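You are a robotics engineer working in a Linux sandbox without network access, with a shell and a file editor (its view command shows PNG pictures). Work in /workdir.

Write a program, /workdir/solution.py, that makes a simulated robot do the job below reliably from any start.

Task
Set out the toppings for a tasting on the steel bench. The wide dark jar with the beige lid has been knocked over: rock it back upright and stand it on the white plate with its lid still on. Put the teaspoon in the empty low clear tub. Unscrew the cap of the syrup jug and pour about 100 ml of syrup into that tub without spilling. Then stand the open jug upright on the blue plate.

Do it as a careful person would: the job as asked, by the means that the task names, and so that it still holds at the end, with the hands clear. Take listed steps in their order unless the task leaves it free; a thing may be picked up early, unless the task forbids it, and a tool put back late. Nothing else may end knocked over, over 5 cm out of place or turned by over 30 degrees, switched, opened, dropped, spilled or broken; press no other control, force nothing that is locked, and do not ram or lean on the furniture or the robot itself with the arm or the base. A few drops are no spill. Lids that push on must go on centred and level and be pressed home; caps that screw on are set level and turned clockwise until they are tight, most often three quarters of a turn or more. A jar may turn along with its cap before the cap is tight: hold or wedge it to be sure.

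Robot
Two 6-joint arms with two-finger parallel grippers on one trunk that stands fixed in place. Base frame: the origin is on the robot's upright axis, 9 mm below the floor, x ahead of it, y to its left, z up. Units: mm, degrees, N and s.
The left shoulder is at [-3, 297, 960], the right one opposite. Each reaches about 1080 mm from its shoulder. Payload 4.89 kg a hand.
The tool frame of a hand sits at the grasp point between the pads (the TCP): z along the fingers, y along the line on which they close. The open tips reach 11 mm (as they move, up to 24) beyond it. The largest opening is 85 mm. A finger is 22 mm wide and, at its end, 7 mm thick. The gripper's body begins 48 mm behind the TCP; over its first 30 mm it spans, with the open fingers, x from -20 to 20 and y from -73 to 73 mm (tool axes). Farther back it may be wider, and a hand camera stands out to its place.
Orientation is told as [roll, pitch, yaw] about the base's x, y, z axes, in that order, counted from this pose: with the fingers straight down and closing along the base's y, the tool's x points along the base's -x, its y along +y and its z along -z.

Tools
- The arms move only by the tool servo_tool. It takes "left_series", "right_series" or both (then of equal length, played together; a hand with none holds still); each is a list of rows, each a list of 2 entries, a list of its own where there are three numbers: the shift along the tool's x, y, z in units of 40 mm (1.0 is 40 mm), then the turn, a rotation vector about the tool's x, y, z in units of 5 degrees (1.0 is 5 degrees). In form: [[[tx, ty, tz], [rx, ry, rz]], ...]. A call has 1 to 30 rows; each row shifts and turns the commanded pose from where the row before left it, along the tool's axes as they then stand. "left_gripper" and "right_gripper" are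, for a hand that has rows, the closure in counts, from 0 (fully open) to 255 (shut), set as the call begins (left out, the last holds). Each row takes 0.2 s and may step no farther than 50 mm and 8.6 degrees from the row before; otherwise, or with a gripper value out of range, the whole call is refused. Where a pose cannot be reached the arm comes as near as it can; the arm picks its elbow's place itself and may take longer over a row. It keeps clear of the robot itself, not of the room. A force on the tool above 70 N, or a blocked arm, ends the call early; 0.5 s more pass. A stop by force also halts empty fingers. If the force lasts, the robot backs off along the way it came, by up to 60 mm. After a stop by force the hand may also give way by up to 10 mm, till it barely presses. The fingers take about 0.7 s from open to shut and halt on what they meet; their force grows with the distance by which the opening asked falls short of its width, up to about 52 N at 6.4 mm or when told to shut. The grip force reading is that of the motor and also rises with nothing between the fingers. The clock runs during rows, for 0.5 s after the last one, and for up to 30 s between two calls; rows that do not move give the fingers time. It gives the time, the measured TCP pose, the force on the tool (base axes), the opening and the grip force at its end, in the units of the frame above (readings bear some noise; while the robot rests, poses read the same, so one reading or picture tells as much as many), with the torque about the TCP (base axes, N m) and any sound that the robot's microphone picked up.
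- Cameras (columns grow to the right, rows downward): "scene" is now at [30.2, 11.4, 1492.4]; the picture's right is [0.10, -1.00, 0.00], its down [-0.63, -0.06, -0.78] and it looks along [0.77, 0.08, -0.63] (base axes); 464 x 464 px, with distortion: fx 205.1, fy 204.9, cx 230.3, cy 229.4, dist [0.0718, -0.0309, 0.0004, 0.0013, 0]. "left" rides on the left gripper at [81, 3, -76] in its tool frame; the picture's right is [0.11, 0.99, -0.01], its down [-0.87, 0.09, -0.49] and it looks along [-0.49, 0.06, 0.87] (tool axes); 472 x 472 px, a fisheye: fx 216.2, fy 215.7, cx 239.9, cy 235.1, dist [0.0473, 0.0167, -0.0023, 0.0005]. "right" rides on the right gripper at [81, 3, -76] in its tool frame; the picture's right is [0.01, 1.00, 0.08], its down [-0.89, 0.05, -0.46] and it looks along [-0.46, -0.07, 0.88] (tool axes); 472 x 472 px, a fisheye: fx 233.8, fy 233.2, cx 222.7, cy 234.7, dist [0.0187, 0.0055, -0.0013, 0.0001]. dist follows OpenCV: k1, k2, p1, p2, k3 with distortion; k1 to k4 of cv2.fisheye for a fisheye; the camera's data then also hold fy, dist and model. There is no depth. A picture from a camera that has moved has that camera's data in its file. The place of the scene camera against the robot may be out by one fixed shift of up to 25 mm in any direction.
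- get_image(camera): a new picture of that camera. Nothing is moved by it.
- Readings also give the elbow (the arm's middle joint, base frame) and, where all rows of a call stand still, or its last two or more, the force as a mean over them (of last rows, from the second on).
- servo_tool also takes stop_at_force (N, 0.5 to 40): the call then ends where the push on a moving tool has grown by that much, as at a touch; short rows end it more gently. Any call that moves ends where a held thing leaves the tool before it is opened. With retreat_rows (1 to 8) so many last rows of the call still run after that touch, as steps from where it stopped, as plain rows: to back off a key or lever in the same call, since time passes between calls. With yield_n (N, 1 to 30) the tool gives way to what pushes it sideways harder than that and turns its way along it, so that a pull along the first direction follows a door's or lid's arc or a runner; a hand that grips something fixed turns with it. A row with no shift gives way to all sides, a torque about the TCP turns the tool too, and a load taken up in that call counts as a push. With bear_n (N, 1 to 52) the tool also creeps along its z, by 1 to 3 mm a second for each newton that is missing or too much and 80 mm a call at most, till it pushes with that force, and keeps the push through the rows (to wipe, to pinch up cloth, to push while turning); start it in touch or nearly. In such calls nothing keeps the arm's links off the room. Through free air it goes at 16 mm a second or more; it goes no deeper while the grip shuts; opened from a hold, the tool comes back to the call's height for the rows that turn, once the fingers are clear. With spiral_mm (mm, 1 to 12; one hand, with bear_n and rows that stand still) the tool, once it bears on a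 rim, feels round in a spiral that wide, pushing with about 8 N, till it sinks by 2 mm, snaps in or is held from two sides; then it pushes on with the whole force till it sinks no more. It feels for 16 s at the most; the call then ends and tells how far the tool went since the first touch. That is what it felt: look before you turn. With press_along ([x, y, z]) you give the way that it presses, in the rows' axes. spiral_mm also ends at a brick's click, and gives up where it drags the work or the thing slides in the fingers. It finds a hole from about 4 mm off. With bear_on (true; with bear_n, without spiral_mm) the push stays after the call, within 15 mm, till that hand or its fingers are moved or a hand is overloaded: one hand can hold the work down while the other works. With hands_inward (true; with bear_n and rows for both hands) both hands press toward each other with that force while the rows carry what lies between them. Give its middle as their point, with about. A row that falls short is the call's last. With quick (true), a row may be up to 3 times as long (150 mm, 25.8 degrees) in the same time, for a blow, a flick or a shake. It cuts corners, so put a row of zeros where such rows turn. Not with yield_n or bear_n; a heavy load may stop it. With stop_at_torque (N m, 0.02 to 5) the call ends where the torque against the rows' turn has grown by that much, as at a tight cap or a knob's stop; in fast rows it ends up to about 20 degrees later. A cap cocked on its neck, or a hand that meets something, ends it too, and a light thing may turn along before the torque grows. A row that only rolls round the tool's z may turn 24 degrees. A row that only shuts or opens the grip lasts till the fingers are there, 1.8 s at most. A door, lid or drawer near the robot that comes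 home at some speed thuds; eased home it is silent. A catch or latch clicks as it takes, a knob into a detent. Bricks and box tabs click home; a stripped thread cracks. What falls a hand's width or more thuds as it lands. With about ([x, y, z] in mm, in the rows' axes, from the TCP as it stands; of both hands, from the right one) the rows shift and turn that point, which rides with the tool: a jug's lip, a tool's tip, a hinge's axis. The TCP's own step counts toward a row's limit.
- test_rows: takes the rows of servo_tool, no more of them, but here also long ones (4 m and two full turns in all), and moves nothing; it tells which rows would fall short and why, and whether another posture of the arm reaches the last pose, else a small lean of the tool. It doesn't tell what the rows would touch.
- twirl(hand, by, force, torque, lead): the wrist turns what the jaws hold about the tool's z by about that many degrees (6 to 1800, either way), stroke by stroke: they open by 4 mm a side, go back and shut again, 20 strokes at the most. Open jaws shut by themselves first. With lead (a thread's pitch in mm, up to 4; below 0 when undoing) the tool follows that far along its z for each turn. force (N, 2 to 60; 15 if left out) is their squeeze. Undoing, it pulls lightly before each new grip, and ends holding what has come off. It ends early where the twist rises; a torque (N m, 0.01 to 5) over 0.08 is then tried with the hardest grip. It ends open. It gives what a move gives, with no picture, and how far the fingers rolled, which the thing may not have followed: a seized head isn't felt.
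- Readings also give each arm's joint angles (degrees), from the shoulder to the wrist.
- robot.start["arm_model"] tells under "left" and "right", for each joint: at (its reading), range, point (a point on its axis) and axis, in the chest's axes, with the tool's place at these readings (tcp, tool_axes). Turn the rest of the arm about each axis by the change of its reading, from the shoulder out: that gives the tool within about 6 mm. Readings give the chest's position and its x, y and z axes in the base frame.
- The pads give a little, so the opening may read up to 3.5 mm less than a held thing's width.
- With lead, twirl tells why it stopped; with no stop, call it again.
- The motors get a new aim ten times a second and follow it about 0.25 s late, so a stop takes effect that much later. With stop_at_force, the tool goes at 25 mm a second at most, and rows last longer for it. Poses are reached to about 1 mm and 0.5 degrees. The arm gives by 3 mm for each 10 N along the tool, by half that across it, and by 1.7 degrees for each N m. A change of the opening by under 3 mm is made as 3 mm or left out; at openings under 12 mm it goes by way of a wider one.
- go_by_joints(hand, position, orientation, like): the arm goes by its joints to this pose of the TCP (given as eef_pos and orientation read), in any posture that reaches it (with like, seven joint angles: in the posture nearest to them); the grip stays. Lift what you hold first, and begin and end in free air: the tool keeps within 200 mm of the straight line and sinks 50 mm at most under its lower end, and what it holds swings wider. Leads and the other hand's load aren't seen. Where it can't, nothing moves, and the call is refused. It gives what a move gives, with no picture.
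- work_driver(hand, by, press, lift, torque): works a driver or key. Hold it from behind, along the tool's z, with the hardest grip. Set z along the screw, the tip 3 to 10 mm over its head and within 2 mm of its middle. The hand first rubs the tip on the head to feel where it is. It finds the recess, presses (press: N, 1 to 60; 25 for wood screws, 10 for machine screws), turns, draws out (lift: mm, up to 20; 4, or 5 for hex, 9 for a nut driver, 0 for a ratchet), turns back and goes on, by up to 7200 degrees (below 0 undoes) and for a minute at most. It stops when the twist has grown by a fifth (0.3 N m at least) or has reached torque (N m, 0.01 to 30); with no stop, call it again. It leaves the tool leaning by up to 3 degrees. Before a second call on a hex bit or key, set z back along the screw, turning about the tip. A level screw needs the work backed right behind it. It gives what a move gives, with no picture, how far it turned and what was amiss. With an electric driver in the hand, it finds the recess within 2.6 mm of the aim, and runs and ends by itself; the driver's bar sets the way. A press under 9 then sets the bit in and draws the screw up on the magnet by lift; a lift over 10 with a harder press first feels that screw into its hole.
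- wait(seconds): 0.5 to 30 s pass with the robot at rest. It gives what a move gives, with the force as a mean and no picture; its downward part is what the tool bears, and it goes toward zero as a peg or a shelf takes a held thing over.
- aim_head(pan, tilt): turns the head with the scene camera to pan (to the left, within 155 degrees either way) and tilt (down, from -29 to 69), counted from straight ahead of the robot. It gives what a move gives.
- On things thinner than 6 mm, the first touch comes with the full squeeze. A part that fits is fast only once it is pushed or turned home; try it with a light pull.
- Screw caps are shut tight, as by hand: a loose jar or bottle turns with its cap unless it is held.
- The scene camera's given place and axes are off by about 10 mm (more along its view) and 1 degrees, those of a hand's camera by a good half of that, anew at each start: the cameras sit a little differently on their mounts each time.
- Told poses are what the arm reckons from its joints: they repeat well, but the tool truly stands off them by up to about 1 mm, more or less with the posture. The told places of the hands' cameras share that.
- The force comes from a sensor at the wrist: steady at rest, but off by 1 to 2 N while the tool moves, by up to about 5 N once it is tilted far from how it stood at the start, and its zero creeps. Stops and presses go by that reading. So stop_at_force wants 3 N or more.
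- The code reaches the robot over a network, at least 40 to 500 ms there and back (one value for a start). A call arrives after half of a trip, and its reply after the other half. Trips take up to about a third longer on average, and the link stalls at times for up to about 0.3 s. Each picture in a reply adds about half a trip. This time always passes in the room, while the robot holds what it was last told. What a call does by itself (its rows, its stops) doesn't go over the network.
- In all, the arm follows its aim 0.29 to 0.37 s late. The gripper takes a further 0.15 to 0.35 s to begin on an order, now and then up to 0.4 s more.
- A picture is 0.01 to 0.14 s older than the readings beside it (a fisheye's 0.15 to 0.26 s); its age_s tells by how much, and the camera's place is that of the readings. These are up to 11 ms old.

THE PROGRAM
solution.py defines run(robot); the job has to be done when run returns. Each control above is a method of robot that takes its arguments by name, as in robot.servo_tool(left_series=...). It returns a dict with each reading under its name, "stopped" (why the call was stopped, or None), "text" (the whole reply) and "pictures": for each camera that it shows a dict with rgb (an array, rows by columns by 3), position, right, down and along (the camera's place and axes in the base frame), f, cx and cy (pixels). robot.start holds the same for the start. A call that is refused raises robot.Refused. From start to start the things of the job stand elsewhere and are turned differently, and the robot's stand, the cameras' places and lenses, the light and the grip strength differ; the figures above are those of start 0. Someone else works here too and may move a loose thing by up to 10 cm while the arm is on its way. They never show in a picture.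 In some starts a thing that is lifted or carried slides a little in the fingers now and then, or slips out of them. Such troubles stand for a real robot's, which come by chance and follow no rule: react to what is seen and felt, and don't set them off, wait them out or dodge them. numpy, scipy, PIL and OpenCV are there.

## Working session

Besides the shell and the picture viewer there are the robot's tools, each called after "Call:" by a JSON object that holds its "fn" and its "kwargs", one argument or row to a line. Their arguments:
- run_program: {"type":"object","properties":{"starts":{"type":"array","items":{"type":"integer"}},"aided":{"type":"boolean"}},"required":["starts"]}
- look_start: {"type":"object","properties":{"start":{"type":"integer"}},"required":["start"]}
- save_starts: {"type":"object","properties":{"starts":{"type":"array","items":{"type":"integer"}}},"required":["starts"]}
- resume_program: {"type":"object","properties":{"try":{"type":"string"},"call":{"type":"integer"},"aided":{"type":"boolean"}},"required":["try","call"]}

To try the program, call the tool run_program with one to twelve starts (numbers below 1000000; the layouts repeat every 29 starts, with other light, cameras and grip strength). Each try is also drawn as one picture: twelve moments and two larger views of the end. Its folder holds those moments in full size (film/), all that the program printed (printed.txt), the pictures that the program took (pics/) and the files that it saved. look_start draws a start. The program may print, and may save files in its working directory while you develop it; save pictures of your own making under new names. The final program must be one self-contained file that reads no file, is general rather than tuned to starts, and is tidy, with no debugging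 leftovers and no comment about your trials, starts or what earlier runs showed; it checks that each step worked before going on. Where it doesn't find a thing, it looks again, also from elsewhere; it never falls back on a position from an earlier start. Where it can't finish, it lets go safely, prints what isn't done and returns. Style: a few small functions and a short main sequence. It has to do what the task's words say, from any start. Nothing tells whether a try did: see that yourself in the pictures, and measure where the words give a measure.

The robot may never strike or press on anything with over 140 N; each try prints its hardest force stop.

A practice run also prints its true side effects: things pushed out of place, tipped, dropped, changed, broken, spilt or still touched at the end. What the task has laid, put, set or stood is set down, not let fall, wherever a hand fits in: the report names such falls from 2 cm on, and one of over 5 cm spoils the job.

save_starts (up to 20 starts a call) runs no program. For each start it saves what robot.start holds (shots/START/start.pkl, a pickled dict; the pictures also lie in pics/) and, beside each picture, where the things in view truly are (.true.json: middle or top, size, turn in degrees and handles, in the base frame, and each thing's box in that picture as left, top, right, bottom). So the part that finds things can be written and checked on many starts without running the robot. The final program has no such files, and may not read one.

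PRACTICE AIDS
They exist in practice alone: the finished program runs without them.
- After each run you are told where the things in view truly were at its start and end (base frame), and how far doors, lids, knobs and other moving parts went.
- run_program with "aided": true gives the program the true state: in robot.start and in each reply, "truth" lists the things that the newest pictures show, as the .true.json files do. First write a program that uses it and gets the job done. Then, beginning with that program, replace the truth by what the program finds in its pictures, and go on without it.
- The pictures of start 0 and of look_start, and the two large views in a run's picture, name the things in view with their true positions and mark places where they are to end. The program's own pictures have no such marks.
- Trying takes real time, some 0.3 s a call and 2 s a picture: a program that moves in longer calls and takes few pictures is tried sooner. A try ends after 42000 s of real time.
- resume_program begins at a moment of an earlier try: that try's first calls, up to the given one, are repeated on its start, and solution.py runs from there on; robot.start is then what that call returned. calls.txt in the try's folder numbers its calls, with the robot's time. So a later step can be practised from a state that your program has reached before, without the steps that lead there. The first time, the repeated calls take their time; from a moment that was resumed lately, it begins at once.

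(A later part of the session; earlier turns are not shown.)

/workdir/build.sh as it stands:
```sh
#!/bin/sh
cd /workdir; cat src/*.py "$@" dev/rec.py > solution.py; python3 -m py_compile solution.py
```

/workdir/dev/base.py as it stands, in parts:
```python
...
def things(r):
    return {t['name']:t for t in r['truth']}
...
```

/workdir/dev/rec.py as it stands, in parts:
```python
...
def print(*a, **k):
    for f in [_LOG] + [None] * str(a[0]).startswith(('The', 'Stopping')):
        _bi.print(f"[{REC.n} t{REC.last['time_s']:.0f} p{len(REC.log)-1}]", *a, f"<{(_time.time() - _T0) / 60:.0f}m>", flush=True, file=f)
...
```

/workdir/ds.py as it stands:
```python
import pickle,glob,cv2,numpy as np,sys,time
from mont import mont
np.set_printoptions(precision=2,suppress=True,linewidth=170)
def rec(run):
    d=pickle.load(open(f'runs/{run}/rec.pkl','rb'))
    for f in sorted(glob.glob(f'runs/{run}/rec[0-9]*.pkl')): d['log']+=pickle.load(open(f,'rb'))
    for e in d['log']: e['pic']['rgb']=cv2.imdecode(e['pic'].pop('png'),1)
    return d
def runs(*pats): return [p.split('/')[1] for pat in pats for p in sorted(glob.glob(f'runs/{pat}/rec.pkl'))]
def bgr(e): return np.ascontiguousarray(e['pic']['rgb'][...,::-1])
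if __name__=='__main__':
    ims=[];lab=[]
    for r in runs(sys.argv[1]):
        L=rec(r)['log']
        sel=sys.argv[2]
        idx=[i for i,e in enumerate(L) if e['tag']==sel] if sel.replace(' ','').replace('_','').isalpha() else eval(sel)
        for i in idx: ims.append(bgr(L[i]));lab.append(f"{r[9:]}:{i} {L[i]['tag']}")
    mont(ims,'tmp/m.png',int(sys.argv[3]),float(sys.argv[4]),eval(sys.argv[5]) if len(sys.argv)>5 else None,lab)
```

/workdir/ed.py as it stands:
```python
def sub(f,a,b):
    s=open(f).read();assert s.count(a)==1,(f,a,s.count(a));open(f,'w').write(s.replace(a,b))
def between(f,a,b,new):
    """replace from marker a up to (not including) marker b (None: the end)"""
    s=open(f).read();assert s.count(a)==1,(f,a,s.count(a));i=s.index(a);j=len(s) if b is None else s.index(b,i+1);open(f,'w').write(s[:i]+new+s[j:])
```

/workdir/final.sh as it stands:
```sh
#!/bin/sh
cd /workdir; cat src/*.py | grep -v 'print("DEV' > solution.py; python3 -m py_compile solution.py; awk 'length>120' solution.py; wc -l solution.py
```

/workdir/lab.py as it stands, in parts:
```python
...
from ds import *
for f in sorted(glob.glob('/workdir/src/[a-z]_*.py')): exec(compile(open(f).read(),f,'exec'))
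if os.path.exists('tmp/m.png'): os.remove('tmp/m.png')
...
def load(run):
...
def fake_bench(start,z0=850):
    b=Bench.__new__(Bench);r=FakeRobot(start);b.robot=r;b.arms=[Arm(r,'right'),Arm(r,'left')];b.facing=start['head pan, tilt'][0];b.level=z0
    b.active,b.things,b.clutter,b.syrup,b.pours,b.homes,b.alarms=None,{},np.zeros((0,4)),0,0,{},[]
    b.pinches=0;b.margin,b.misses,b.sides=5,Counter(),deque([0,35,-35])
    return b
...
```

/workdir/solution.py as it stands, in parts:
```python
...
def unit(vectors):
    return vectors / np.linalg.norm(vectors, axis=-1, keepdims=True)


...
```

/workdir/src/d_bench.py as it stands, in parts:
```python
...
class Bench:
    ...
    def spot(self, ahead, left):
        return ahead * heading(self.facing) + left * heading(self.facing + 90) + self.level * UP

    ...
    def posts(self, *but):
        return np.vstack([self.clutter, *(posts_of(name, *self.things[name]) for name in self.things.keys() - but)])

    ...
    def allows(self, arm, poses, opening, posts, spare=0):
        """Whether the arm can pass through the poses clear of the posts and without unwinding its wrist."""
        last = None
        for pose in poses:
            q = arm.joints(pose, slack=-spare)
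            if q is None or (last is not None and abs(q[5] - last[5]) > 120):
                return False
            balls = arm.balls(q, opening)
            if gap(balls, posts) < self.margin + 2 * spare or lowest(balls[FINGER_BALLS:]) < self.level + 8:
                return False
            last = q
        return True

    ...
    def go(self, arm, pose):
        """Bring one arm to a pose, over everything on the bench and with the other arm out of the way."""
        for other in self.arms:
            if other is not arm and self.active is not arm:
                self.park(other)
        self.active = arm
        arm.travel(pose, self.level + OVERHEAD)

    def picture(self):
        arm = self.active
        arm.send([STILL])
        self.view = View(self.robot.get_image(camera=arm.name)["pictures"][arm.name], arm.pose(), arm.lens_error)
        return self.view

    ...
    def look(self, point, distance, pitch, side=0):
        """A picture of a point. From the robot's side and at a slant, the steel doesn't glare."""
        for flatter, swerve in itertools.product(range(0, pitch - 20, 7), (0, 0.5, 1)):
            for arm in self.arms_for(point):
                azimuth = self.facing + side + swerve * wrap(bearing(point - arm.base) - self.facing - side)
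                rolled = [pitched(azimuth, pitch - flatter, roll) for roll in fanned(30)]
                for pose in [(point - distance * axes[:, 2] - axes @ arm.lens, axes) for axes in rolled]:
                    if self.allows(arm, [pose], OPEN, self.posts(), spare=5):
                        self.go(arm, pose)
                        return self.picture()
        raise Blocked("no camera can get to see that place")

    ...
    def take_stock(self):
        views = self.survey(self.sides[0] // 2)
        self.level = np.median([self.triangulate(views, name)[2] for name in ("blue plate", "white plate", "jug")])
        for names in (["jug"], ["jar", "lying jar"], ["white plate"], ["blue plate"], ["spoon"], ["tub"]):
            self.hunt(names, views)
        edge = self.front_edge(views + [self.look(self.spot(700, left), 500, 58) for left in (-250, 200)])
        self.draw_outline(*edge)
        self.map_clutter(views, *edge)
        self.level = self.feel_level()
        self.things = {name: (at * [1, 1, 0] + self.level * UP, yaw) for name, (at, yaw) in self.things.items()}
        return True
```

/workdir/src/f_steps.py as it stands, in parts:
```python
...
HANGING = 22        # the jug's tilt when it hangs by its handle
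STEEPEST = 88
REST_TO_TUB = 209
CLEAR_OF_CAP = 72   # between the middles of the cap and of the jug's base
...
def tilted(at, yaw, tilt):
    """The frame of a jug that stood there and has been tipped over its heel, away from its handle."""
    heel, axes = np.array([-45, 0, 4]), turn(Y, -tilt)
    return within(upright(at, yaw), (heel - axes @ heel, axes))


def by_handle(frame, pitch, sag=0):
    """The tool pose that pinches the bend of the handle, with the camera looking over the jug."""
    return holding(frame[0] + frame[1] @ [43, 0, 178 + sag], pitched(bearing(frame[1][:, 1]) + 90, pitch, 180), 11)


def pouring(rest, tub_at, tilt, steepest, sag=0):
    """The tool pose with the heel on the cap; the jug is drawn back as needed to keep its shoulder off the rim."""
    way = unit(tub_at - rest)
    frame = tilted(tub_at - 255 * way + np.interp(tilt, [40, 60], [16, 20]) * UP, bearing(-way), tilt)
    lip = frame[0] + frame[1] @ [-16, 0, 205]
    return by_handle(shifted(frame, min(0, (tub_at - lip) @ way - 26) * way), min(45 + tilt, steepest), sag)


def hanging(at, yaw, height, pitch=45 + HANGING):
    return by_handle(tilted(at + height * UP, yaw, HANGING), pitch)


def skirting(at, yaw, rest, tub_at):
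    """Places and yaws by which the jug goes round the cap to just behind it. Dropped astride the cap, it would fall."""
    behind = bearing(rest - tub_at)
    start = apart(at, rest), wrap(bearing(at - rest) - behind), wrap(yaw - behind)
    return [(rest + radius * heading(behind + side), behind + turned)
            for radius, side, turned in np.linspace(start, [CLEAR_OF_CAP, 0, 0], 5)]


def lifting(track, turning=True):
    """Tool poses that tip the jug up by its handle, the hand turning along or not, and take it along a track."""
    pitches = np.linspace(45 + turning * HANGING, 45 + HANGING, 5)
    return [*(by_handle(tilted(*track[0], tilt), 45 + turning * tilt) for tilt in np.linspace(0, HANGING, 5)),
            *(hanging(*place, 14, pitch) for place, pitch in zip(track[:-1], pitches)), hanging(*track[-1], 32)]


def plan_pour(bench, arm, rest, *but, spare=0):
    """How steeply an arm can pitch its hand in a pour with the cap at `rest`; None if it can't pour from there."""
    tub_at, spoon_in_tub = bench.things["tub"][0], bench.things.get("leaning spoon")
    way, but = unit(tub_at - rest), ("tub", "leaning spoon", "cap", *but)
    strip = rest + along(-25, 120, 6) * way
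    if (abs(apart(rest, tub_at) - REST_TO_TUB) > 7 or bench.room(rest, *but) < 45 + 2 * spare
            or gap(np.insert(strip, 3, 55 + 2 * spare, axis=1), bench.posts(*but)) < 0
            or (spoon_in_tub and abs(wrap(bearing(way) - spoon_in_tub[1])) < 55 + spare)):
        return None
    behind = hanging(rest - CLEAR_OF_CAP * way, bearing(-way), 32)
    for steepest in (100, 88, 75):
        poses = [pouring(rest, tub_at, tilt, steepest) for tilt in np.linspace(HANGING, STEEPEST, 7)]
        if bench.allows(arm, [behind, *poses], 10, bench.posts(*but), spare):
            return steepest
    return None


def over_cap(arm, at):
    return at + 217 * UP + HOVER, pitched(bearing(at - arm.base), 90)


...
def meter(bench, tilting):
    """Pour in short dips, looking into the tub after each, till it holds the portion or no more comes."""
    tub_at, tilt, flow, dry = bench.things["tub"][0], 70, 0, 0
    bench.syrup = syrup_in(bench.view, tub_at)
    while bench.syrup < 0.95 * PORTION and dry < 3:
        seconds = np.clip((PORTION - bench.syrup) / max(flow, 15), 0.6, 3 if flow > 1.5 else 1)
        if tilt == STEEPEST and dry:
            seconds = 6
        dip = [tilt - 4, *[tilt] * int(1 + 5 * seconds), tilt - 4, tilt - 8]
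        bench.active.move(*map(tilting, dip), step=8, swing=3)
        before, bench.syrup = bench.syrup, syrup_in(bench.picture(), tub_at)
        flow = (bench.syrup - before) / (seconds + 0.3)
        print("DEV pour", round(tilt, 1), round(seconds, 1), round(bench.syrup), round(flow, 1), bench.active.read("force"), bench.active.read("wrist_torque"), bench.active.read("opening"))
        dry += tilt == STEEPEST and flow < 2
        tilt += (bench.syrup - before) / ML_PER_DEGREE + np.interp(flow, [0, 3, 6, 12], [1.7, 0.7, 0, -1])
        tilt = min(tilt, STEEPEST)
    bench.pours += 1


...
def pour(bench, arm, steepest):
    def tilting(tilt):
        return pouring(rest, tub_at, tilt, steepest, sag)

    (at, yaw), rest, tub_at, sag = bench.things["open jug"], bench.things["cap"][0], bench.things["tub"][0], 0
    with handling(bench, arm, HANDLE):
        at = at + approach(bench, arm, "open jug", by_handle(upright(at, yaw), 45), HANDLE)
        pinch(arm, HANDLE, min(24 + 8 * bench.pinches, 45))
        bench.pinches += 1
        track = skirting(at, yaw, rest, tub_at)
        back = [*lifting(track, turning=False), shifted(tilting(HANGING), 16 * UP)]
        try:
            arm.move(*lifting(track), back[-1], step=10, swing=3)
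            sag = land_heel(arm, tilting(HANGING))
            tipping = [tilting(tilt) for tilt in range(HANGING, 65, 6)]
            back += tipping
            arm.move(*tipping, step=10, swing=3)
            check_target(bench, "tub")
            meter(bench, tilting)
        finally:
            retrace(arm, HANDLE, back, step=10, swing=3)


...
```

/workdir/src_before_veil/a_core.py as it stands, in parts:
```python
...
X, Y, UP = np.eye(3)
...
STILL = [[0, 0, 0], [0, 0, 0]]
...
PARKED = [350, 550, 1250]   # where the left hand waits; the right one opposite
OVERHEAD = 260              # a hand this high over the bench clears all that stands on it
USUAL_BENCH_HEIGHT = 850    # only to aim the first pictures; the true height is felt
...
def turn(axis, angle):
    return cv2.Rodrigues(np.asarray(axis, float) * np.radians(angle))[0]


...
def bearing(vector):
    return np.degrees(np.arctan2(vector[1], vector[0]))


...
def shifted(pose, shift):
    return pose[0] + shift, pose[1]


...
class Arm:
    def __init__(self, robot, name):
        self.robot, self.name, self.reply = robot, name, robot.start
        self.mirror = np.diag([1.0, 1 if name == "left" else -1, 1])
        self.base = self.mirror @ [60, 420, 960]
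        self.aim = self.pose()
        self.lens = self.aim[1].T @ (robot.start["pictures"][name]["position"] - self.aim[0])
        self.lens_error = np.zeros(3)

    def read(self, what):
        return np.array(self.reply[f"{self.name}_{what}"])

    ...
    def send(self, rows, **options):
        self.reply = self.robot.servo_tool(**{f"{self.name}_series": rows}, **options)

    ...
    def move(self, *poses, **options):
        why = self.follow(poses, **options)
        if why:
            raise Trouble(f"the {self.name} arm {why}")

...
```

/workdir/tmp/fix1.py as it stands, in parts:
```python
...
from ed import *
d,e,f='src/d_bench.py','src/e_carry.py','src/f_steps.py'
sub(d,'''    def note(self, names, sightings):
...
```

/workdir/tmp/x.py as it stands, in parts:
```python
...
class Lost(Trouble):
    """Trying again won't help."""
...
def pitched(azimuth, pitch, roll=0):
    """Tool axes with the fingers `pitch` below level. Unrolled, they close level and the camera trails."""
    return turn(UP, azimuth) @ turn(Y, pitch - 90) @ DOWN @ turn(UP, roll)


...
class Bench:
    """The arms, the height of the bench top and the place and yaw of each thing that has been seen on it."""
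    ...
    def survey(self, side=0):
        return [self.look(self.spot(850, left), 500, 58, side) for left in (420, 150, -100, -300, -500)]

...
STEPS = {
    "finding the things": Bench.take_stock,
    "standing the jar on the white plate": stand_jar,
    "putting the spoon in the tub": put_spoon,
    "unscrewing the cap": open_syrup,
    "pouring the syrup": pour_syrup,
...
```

```bash
cd /workdir && cat > tmp/fix2.py <<'EOF'
import sys; sys.path.insert(0,'/workdir')
from ed import *
a,d,f='src/a_core.py','src/d_bench.py','src/f_steps.py'
sub(f,'STEEPEST = 88\n','''FLATTEST, STEEPEST = 62, 80     # its tilt between the dips, in which it is tipped on till the syrup runs
DIP = 8
'''.replace('FLATTEST, STEEPEST','FIRST_TILT, LAST_TILT'))
between(f,'def pouring(','def hanging','''def pouring(rest, tub_at, tilt, steepest, sag=0, dip=0):
    """The tool pose with the heel on the cap; the jug is drawn back as needed to keep its shoulder off the rim.

    In a dip, hand and jug turn about the heel as one, so that the cap isn't worked out from under it.
    """
    way = unit(tub_at - rest)
    back, up = np.interp(tilt, [65, 72, LAST_TILT], [255, 264, 271]), np.interp(tilt, [40, 60], [16, 20])
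    frame = tilted(tub_at - back * way + up * UP, bearing(-way), tilt + dip)
    return by_handle(frame, min(45 + tilt, steepest) + dip, sag)


''')
between(f,'    for steepest in (100, 88, 75):','def over_cap','''    tilts = [(tilt, 0) for tilt in np.linspace(HANGING, LAST_TILT, 6)] + [(FIRST_TILT, DIP), (LAST_TILT, DIP)]
    for steepest in (92, 80, 67):
        poses = [pouring(rest, tub_at, tilt, steepest, dip=dip) for tilt, dip in tilts]
        if bench.allows(arm, [behind, *poses], 10, bench.posts(*but), spare):
            return steepest
    return None


''')
sub(f,'bench.things["tub"][0], 70, 0, 0','bench.things["tub"][0], FIRST_TILT, 0, 0')
sub(f,'if tilt == STEEPEST and dry','if tilt == LAST_TILT and dry')
sub(f,'''        dip = [tilt - 4, *[tilt] * int(1 + 5 * seconds), tilt - 4, tilt - 8]
        bench.active.move(*map(tilting, dip), step=8, swing=3)
''','''        dips = [DIP / 2, *[DIP] * int(1 + 5 * seconds), DIP / 2, 0]
        bench.active.move(*[tilting(tilt, dip) for dip in dips], step=8, swing=3)
''')
sub(f,'dry += tilt == STEEPEST and','dry += tilt == LAST_TILT and')
sub(f,'min(tilt, STEEPEST)','min(tilt, LAST_TILT)')
sub(f,'''    def tilting(tilt):
        return pouring(rest, tub_at, tilt, steepest, sag)
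''','''    def tilting(tilt, dip=0):
        return pouring(rest, tub_at, tilt, steepest, sag, dip)
''')
sub(f,'range(HANGING, 65, 6)','np.linspace(HANGING, FIRST_TILT, 8)')
sub(f,'REST_TO_TUB = 209','REST_TO_TUB = 211')
sub(a,'''OVERHEAD = 260 ''','''OWN_BODY = [[0, 0, 1600, 110], [60, -420, 1600, 130], [205, -485, 1600, 120], [350, -550, 1600, 100]]
OVERHEAD = 260 ''')
sub(a,'''        self.aim = self.pose()
        self.lens =''','''        self.body = OWN_BODY * np.append(self.mirror.diagonal(), 1)     # posts round the trunk and the parked arm
        self.aim = self.pose()
        self.lens =''')
sub(d,'''        last = None
        for pose in poses:''','''        last, posts = None, np.vstack([posts, arm.body])
        for pose in poses:''')
sub(d,'''                        self.go(arm, pose)
                        return self.picture()''','''                        with suppress(Trouble):     # the picture may serve even if the arm falls short
                            self.go(arm, pose)
                        return self.picture()''')
sub(d,'[self.look(self.spot(700, left), 500, 58) for left in (-250, 200)]','[self.look(self.spot(800, left), 430, 75) for left in (-250, 200)]')
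EOF
python3 tmp/fix2.py && grep -n "STEEPEST\|FIRST_TILT" src/*.py; cat > dev/s626.py <<'EOF'


def run(robot):
    np.set_printoptions(precision=1, suppress=True, linewidth=170)
    class R:
        def __getattr__(s, n): return getattr(robot, n)
    r = R(); r.start = dict(robot.start)
    r.start["pictures"] = robot.get_image(camera="right")["pictures"]
    right = Arm(r, "right")
    tub_at = np.array([702., -171, 858.5])
    way = unit(np.cross(right.aim[1][:, 1], UP)); way *= np.sign(way[1])
    rest = tub_at - 209 * way
    right.aim = pouring(rest, tub_at, 64, 100)
    def show(tag):
        right.send([STILL])
        T = {t["name"]: t for t in robot.get_image(camera="right")["truth"]}
        j, c, pose = T["maple syrup jug"], T.get("jug cap"), right.pose()
        w = unit(np.cross(pose[1][:, 1], UP)); w *= np.sign(w @ way)
        ax = turn(UP, bearing(-w)) @ turn(Y, -j["tilt"]); org = np.array(j["centre"]) - ax @ [4, 0, 102.5]
        heel = org + ax @ [-45, 0, 4]; grip = ax.T @ (pose[0] + 11 * pose[1][:, 2] - org)
        print(round(tag, 1), "tilt", j["tilt"], "grip", grip, "heel", round((tub_at - heel) @ way), round(heel[2] - tub_at[2]),
              "cap", c and (round((tub_at - c["centre"]) @ way), c["tilt"]), right.read("force"), round(right.read("wrist_torque") @ np.cross(UP, w), 2), flush=True)
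    tilting = lambda tilt, dip=0: pouring(rest, tub_at, tilt, 92, 0, dip)
    right.move(tilting(62), step=8, swing=3); show(62)
    for tilt in np.arange(62, 74, 1.7):
        right.move(*[tilting(tilt, dip) for dip in [4, *[8] * 6, 4, 0]], step=8, swing=3)
        show(tilt)
    track = skirting(np.array([823., -245, 858.5]), -120, rest, tub_at)
    back = [*lifting(track, turning=False), shifted(tilting(HANGING), 16 * UP), *map(tilting, np.linspace(HANGING, 62, 8))][::-1]
    for i in range(0, len(back), 2):
        right.move(*back[i:i + 2], step=10, swing=3); show(-i)
EOF
cat src/*.py dev/s626.py > solution.py; sed -i 's/b.things\[.cap.\]=rest+/b.things["cap"]=rest+/' plan_test.py
(timeout 900 python3 plan_test.py "[0,1,2]" > tmp/pt0.txt 2>&1 &)
```

```text
src/f_steps.py:125:FIRST_TILT, LAST_TILT = 62, 80     # its tilt between the dips, in which it is tipped on till the syrup runs
src/f_steps.py:184:    tilts = [(tilt, 0) for tilt in np.linspace(HANGING, LAST_TILT, 6)] + [(FIRST_TILT, DIP), (LAST_TILT, DIP)]
src/f_steps.py:309:    tub_at, tilt, flow, dry = bench.things["tub"][0], FIRST_TILT, 0, 0
src/f_steps.py:350:            tipping = [tilting(tilt) for tilt in np.linspace(HANGING, FIRST_TILT, 8)]
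```

Call:
{"fn": "resume_program", "kwargs": {
  "try": "070_start626",
  "call": 243,
  "aided": true
}}

```text
start 626: the program ran to its end; ended at 568 s after 58 calls; force stops 0; side effects: maple is still touched; picture: runs/073_start626/film.png
truly, at the start (base frame, mm): hazelnut spread jar middle [891.0, 171.0, 904.0], turned 95.0 degrees; side plate middle [762.0, 558.0, 868.0], turned 29.0 degrees; maple syrup jug middle [749.0, 83.0, 961.0], turned 48.0 degrees; portion tub middle [702.0, -171.0, 888.0], turned -162.0 degrees; side plate middle [1050.0, -154.0, 868.0], turned 161.0 degrees; teaspoon middle [884.0, -577.0, 865.0], turned 172.0 degrees; jug cap middle [746.0, 80.0, 1056.0], turned 48.0 degrees
truly, at the end (base frame, mm): hazelnut spread jar middle [761.0, 557.0, 942.0], turned 122.0 degrees; side plate middle [762.0, 558.0, 868.0], turned 29.0 degrees; maple syrup jug middle [818.0, -257.0, 965.0], turned -120.0 degrees; portion tub middle [702.0, -171.0, 888.0], turned -162.0 degrees; side plate middle [1050.0, -154.0, 868.0], turned 161.0 degrees; teaspoon middle [722.0, -165.0, 904.0], turned -158.0 degrees; jug cap middle [779.0, -369.0, 868.0], turned -117.0 degrees; sealer time dial middle [1174.0, -387.0, 889.0], turned to 0.0 degrees (shut 0.0, open 180.0); sample drawer middle [804.0, 24.0, 734.0], slid to 0.0 (shut 0.0, open 360.0)
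truly, parts that move: sample drawer slides from 0 (shut) to 360 (open) mm: 0 at the start, 0 to 0 on the way, 0 at the end; sealer time dial turns from 0 (shut) to 180 (open) degrees: 0 at the start, 0 to 0 on the way, 0 at the end; sealer arm turns from 0 (shut) to 20 (open) degrees: -0 at the start, -0 to -0 on the way, -0 at the end
62 tilt 59 grip [ 43.7  -0.6 178.5] heel 203 21 cap (209, 0) [ 0.1  0.4 -0.2] 0.52
62.0 tilt 59 grip [ 43.6  -0.9 178.4] heel 203 21 cap (209, 0) [-0.3  0.3 -0.4] 0.51
63.7 tilt 61 grip [ 45.1  -0.5 177.6] heel 203 21 cap (209, 0) [-0.2  0.4  0.2] 0.75
65.4 tilt 62 grip [ 43.5  -0.9 177.5] heel 203 21 cap (209, 0) [-0.5  0.7  1.9] 0.87
67.1 tilt 64 grip [ 44.9  -1.3 177.1] heel 205 21 cap (209, 0) [-0.1  1.8  3.5] 0.8
68.8 tilt 66 grip [ 44.7  -0.7 177.5] heel 208 22 cap (210, 0) [-0.6  1.4  4.1] 0.74
70.5 tilt 69 grip [ 43.7  -0.6 176.7] heel 213 21 cap (216, 0) [-1.3  1.9 -0.7] 0.34
72.2 tilt 71 grip [ 43.9  -0.3 176. ] heel 216 23 cap (217, 0) [0.1 0.7 0.8] 0.81
73.9 tilt 73 grip [ 43.3  -0.6 176.2] heel 219 22 cap (220, 0) [ 0.1  0.  -3.8] 0.22
0 tilt 61 grip [ 44.1  -1.1 177.7] heel 225 30 cap (212, 0) [ -0.2   0.8 -10.6] -0.69
-2 tilt 60 grip [ 44.7  -0.7 178. ] heel 257 42 cap (212, 0) [ -0.3   1.1 -10.7] -0.6
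-4 tilt 48 grip [ 44.3  -0.2 178.3] heel 260 30 cap (212, 0) [  0.6   0.9 -10.4] -0.46
-6 tilt 36 grip [ 44.1  -0.2 177.2] heel 259 21 cap (212, 0) [  0.3   1.3 -11. ] -0.17
-8 tilt 36 grip [ 44.   -0.2 177.4] heel 285 37 cap (212, 0) [  0.5   1.6 -11. ] -0.16
-10 tilt 25 grip [ 44.3   0.3 178.2] heel 214 17 cap (212, 0) [  0.3   0.6 -10.8] -0.01
-12 tilt 14 grip [ 43.2  -0.3 178.2] heel 71 22 cap (212, 0) [  0.1  -0.3 -11.1] 0.08
-14 tilt 14 grip [ 43.9   0.5 178.1] heel 82 5 cap (212, 0) [  0.7  -0.3 -11.3] 0.1
-16 tilt 11 grip [ 44.3  -0.6 178.3] heel 98 3 cap (212, 0) [1.4 1.5 1.7] -1.09
-18 tilt 6 grip [ 45.3  -0.2 178.2] heel 99 3 cap (212, 0) [-0.6 -1.7  8.2] -0.81
```

```bash
cd /workdir; cat > tmp/looks.py <<'EOF'
exec(open('lab.py').read())
st=pickle.load(open('shots/0/start.pkl','rb'))
def go(b,arm,pose): b.active=arm;b.last=(arm.name[0],round(np.degrees(np.arcsin(-pose[1][2,2]))),round(np.degrees(np.arccos(np.clip(pose[1][:,0]@pitched(bearing(pose[1][:,2]),np.degrees(np.arcsin(-pose[1][2,2])))[:,0],-1,1)))))
Bench.go=go;Bench.picture=lambda b:b.last
for facing in range(-55,56,10):
    b=fake_bench(st);b.facing=facing
    out=b.survey()
    for left in(-250,200):
        try: out.append(b.look(b.spot(800,left),430,75))
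        except Blocked: out.append('BLOCKED')
    print(facing,out)
EOF
python3 tmp/looks.py; cat > dev/stock.py <<'EOF'


def _stop(bench):
    raise Lost("dev: stock taken")
STEPS["standing the jar on the white plate"] = _stop
_edge = Bench.front_edge
def _e(b, views):
    r = _edge(b, views)
    print("The edge", r, "survey alone", _edge(b, views[:5]), "new alone", _edge(b, views[5:]), "facing", b.facing)
    return r
Bench.front_edge = _e
EOF
./build.sh dev/stock.py
```

```text
-55 [('r', 58, 0), ('r', 58, 0), ('r', 58, 30), ('r', 58, 30), ('r', 58, 30), ('r', 75, 0), ('r', 75, 0)]
-45 [('r', 58, 0), ('r', 58, 0), ('r', 58, 0), ('r', 58, 30), ('r', 58, 0), ('r', 75, 0), ('r', 75, 0)]
-35 [('r', 58, 30), ('r', 58, 0), ('r', 58, 0), ('r', 58, 0), ('r', 58, 0), ('r', 75, 0), ('r', 75, 0)]
-25 [('l', 58, 0), ('r', 58, 0), ('r', 58, 0), ('r', 58, 0), ('r', 58, 0), ('r', 75, 0), ('r', 75, 0)]
-15 [('l', 58, 0), ('l', 58, 0), ('r', 58, 0), ('r', 58, 0), ('r', 58, 0), ('r', 75, 0), ('r', 75, 30)]
-5 [('l', 58, 0), ('l', 58, 0), ('l', 58, 0), ('r', 58, 0), ('r', 58, 0), ('r', 75, 0), ('r', 75, 90)]
5 [('l', 58, 0), ('l', 58, 0), ('l', 58, 0), ('r', 58, 0), ('r', 58, 0), ('r', 75, 0), ('l', 75, 0)]
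15 [('l', 58, 0), ('l', 58, 0), ('l', 58, 0), ('l', 58, 30), ('r', 58, 0), ('r', 75, 30), ('l', 75, 0)]
25 [('l', 58, 0), ('l', 58, 0), ('l', 58, 0), ('l', 58, 0), ('r', 58, 0), ('r', 75, 90), ('l', 75, 0)]
35 [('l', 58, 0), ('l', 58, 0), ('l', 58, 0), ('l', 58, 0), ('l', 58, 60), ('l', 75, 0), ('l', 75, 0)]
45 [('l', 58, 0), ('l', 58, 0), ('l', 58, 0), ('l', 58, 0), ('l', 58, 30), ('l', 75, 0), ('l', 75, 0)]
55 [('l', 58, 0), ('l', 58, 30), ('l', 58, 0), ('l', 58, 0), ('l', 58, 0), ('l', 75, 0), ('l', 75, 0)]
```

Call:
{"fn": "run_program", "kwargs": {
  "starts": [625,617,19,24],
  "aided": true
}}

```text
start 625: the program ran to its end; ended at 85 s after 46 calls; force stops 0; side effects: none; picture: runs/074_start625/film.png
truly, at the start (base frame, mm): hazelnut spread jar middle [711.0, -559.0, 901.0], turned 39.0 degrees; side plate middle [798.0, -441.0, 865.0], turned -131.0 degrees; maple syrup jug middle [406.0, -661.0, 958.0], turned -102.0 degrees; portion tub middle [253.0, -738.0, 885.0], turned 65.0 degrees; side plate middle [593.0, -877.0, 865.0], turned 144.0 degrees; teaspoon middle [246.0, -1034.0, 862.0], turned -83.0 degrees; jug cap middle [406.0, -657.0, 1053.0], turned -102.0 degrees; jar lid middle [666.0, -505.0, 901.0], turned 39.0 degrees
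truly, at the end (base frame, mm): hazelnut spread jar middle [711.0, -559.0, 901.0], turned 39.0 degrees; side plate middle [798.0, -441.0, 865.0], turned -131.0 degrees; maple syrup jug middle [406.0, -661.0, 958.0], turned -102.0 degrees; portion tub middle [253.0, -738.0, 885.0], turned 65.0 degrees; side plate middle [593.0, -877.0, 865.0], turned 144.0 degrees; teaspoon middle [246.0, -1034.0, 862.0], turned -83.0 degrees; jug cap middle [406.0, -657.0, 1053.0], turned -102.0 degrees
truly, parts that move: sample drawer slides from 0 (shut) to 360 (open) mm: 0 at the start, 0 to 0 on the way, 0 at the end; shop scale tare button slides from 0 (shut) to 2 (open) mm: -0 at the start, -0 to -0 on the way, -0 at the end; sealer time dial turns from 0 (shut) to 180 (open) degrees: 0 at the start, 0 to 0 on the way, 0 at the end; sealer arm turns from 0 (shut) to 20 (open) degrees: -0 at the start, -0 to -0 on the way, -0 at the end
[40 t66 p12] The edge [640.  -49.3] survey alone [640.  -49.3] new alone [640.  -50.3] facing -42.3 <2m>
[45 t82 p12] Stopping, as dev: stock taken. Not done: standing the jar on the white plate; putting the spoon in the tub; unscrewing the cap; pouring the syrup; standing the jug on the blue plate. <2m>

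start 617: the program ran to its end; ended at 132 s after 51 calls; force stops 0; side effects: none; picture: runs/074_start617/film.png
truly, at the start (base frame, mm): hazelnut spread jar middle [808.0, 7.0, 896.0], turned 96.0 degrees; side plate middle [632.0, 320.0, 860.0], turned 177.0 degrees; maple syrup jug middle [638.0, -55.0, 953.0], turned 134.0 degrees; portion tub middle [847.0, -393.0, 881.0], turned -80.0 degrees; side plate middle [904.0, -150.0, 860.0], turned 98.0 degrees; teaspoon middle [965.0, -382.0, 858.0], turned -55.0 degrees; jug cap middle [641.0, -57.0, 1049.0], turned -158.0 degrees
truly, at the end (base frame, mm): hazelnut spread jar middle [808.0, 7.0, 896.0], turned 96.0 degrees; side plate middle [632.0, 320.0, 860.0], turned 177.0 degrees; maple syrup jug middle [638.0, -55.0, 953.0], turned 134.0 degrees; portion tub middle [847.0, -393.0, 881.0], turned -80.0 degrees; side plate middle [904.0, -150.0, 860.0], turned 98.0 degrees; teaspoon middle [965.0, -382.0, 858.0], turned -55.0 degrees
truly, parts that move: sample drawer slides from 0 (shut) to 360 (open) mm: 0 at the start, 0 to 0 on the way, 0 at the end; ticket drawer slides from 0 (shut) to 360 (open) mm: 0 at the start, 0 to 0 on the way, 0 at the end; sealer time dial turns from 0 (shut) to 180 (open) degrees: 0 at the start, 0 to 0 on the way, 0 at the end; sealer arm turns from 0 (shut) to 20 (open) degrees: -0 at the start, -0 to -0 on the way, -0 at the end; shop scale tare button slides from 0 (shut) to 2 (open) mm: -0 at the start, -0 to -0 on the way, -0 at the end
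[44 t105 p12] The edge [565.    7.2] survey alone [565.    7.2] new alone [565.    6.2] facing 3.2 <2m>
[50 t127 p12] Stopping, as dev: stock taken. Not done: standing the jar on the white plate; putting the spoon in the tub; unscrewing the cap; pouring the syrup; standing the jug on the blue plate. <3m>

start 19: the program ran to its end; ended at 96 s after 46 calls; force stops 0; side effects: none; picture: runs/074_start19/film.png
truly, at the start (base frame, mm): hazelnut spread jar middle [774.0, -385.0, 896.0], turned 38.0 degrees; side plate middle [937.0, -172.0, 860.0], turned 32.0 degrees; maple syrup jug middle [611.0, -420.0, 952.0], turned -91.0 degrees; portion tub middle [272.0, -854.0, 880.0], turned -70.0 degrees; side plate middle [714.0, -776.0, 860.0], turned 135.0 degrees; teaspoon middle [416.0, -892.0, 857.0], turned 42.0 degrees; jug cap middle [611.0, -416.0, 1049.0], turned -22.0 degrees
truly, at the end (base frame, mm): hazelnut spread jar middle [774.0, -385.0, 896.0], turned 38.0 degrees; side plate middle [937.0, -172.0, 860.0], turned 32.0 degrees; maple syrup jug middle [611.0, -420.0, 952.0], turned -91.0 degrees; portion tub middle [272.0, -854.0, 880.0], turned -70.0 degrees; side plate middle [714.0, -776.0, 860.0], turned 135.0 degrees; teaspoon middle [416.0, -892.0, 857.0], turned 42.0 degrees; jug cap middle [611.0, -416.0, 1049.0], turned -22.0 degrees
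truly, parts that move: sample drawer slides from 0 (shut) to 360 (open) mm: 0 at the start, 0 to 0 on the way, 0 at the end; ticket drawer slides from 0 (shut) to 360 (open) mm: 0 at the start, 0 to 0 on the way, 0 at the end; shop scale tare button slides from 0 (shut) to 2 (open) mm: -0 at the start, -0 to -0 on the way, -0 at the end; sealer time dial turns from 0 (shut) to 180 (open) degrees: 0 at the start, 0 to 0 on the way, 0 at the end; sealer arm turns from 0 (shut) to 20 (open) degrees: -0 at the start, -0 to -0 on the way, -0 at the end
[40 t76 p12] The edge [650.  -40.9] survey alone [650.  -40.9] new alone [650.  -41.9] facing -35.9 <2m>
[45 t93 p12] Stopping, as dev: stock taken. Not done: standing the jar on the white plate; putting the spoon in the tub; unscrewing the cap; pouring the syrup; standing the jug on the blue plate. <2m>

start 24: the program ran to its end; ended at 89 s after 46 calls; force stops 0; side effects: none; picture: runs/074_start24/film.png
truly, at the start (base frame, mm): hazelnut spread jar middle [692.0, -569.0, 901.0], turned -103.0 degrees; side plate middle [803.0, -436.0, 866.0], turned 121.0 degrees; maple syrup jug middle [562.0, -550.0, 958.0], turned -101.0 degrees; portion tub middle [381.0, -664.0, 886.0], turned 147.0 degrees; side plate middle [541.0, -838.0, 866.0], turned 155.0 degrees; teaspoon middle [182.0, -868.0, 863.0], turned -13.0 degrees; jug cap middle [563.0, -546.0, 1054.0], turned -45.0 degrees; jar lid middle [623.0, -554.0, 901.0], turned -103.0 degrees
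truly, at the end (base frame, mm): hazelnut spread jar middle [692.0, -569.0, 901.0], turned -103.0 degrees; side plate middle [803.0, -436.0, 866.0], turned 121.0 degrees; maple syrup jug middle [562.0, -550.0, 958.0], turned -101.0 degrees; portion tub middle [381.0, -664.0, 886.0], turned 147.0 degrees; side plate middle [541.0, -838.0, 866.0], turned 155.0 degrees; teaspoon middle [182.0, -868.0, 863.0], turned -13.0 degrees; jug cap middle [563.0, -546.0, 1054.0], turned -45.0 degrees; jar lid middle [623.0, -554.0, 901.0], turned -103.0 degrees
truly, parts that move: sample drawer slides from 0 (shut) to 360 (open) mm: 0 at the start, 0 to 0 on the way, 0 at the end; shop scale tare button slides from 0 (shut) to 2 (open) mm: -0 at the start, -0 to -0 on the way, -0 at the end; sealer time dial turns from 0 (shut) to 180 (open) degrees: 0 at the start, 0 to 0 on the way, 0 at the end; sealer arm turns from 0 (shut) to 20 (open) degrees: -0 at the start, -0 to -0 on the way, -0 at the end
[40 t69 p12] The edge [645.  -51.9] survey alone [645.  -51.9] new alone [645.  -51.9] facing -45.9 <2m>
[45 t85 p12] Stopping, as dev: stock taken. Not done: standing the jar on the white plate; putting the spoon in the tub; unscrewing the cap; pouring the syrup; standing the jug on the blue plate. <2m>
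```

```bash
cd /workdir; cut -c1-330 tmp/pt0.txt
```

```text
0 25 17s jug>(l p65 h14 d111) [jug was in the way] jar>whi(l p70 h34 d222) spoon>tub(r p90 h75 d228) jug>(l p90 h14 d60) [o set the cap down] unscrew pour(l az-99 p67 d124 side6) open jug>blu(r p45 h34 d272) 
1 3 3s rock(l p42 d143) jar>whi(l p70 h34 d375) spoon>tub(r p90 h75 d519) jug>(l p90 h14 d84) [o set the cap down] [o set the cap down] unscrew pour(l az-100 p92 d120 side19) open jug>blu(r p65 h34 d403) 
1 32 2s rock(l p50 d193) jar>whi(l p70 h34 d364) spoon>tub(r p90 h75 d533) jug>(l p90 h14 d86) [o set the cap down] [o set the cap down] unscrew pour(l az-101 p92 d124 side32) open jug>blu(r p65 h34 d401) 
2 4 11s rock(l p50 d143) jar>whi(l p90 h34 d228) spoon>tub(r p80 h75 d224) jug>(l p90 h14 d142) [o set the cap down] [o set the cap down] unscrew open jug>(l p90 h14 d0) pour(r az-79 p92 d120 side-8) open jug>blu(l p65 h34 d230) 
0 of 96
```

```bash
cd /workdir && ./final.sh && cp solution.py tmp/final_075.py; grep -n "DEV\|truth" solution.py
```

```text
1403 solution.py
```

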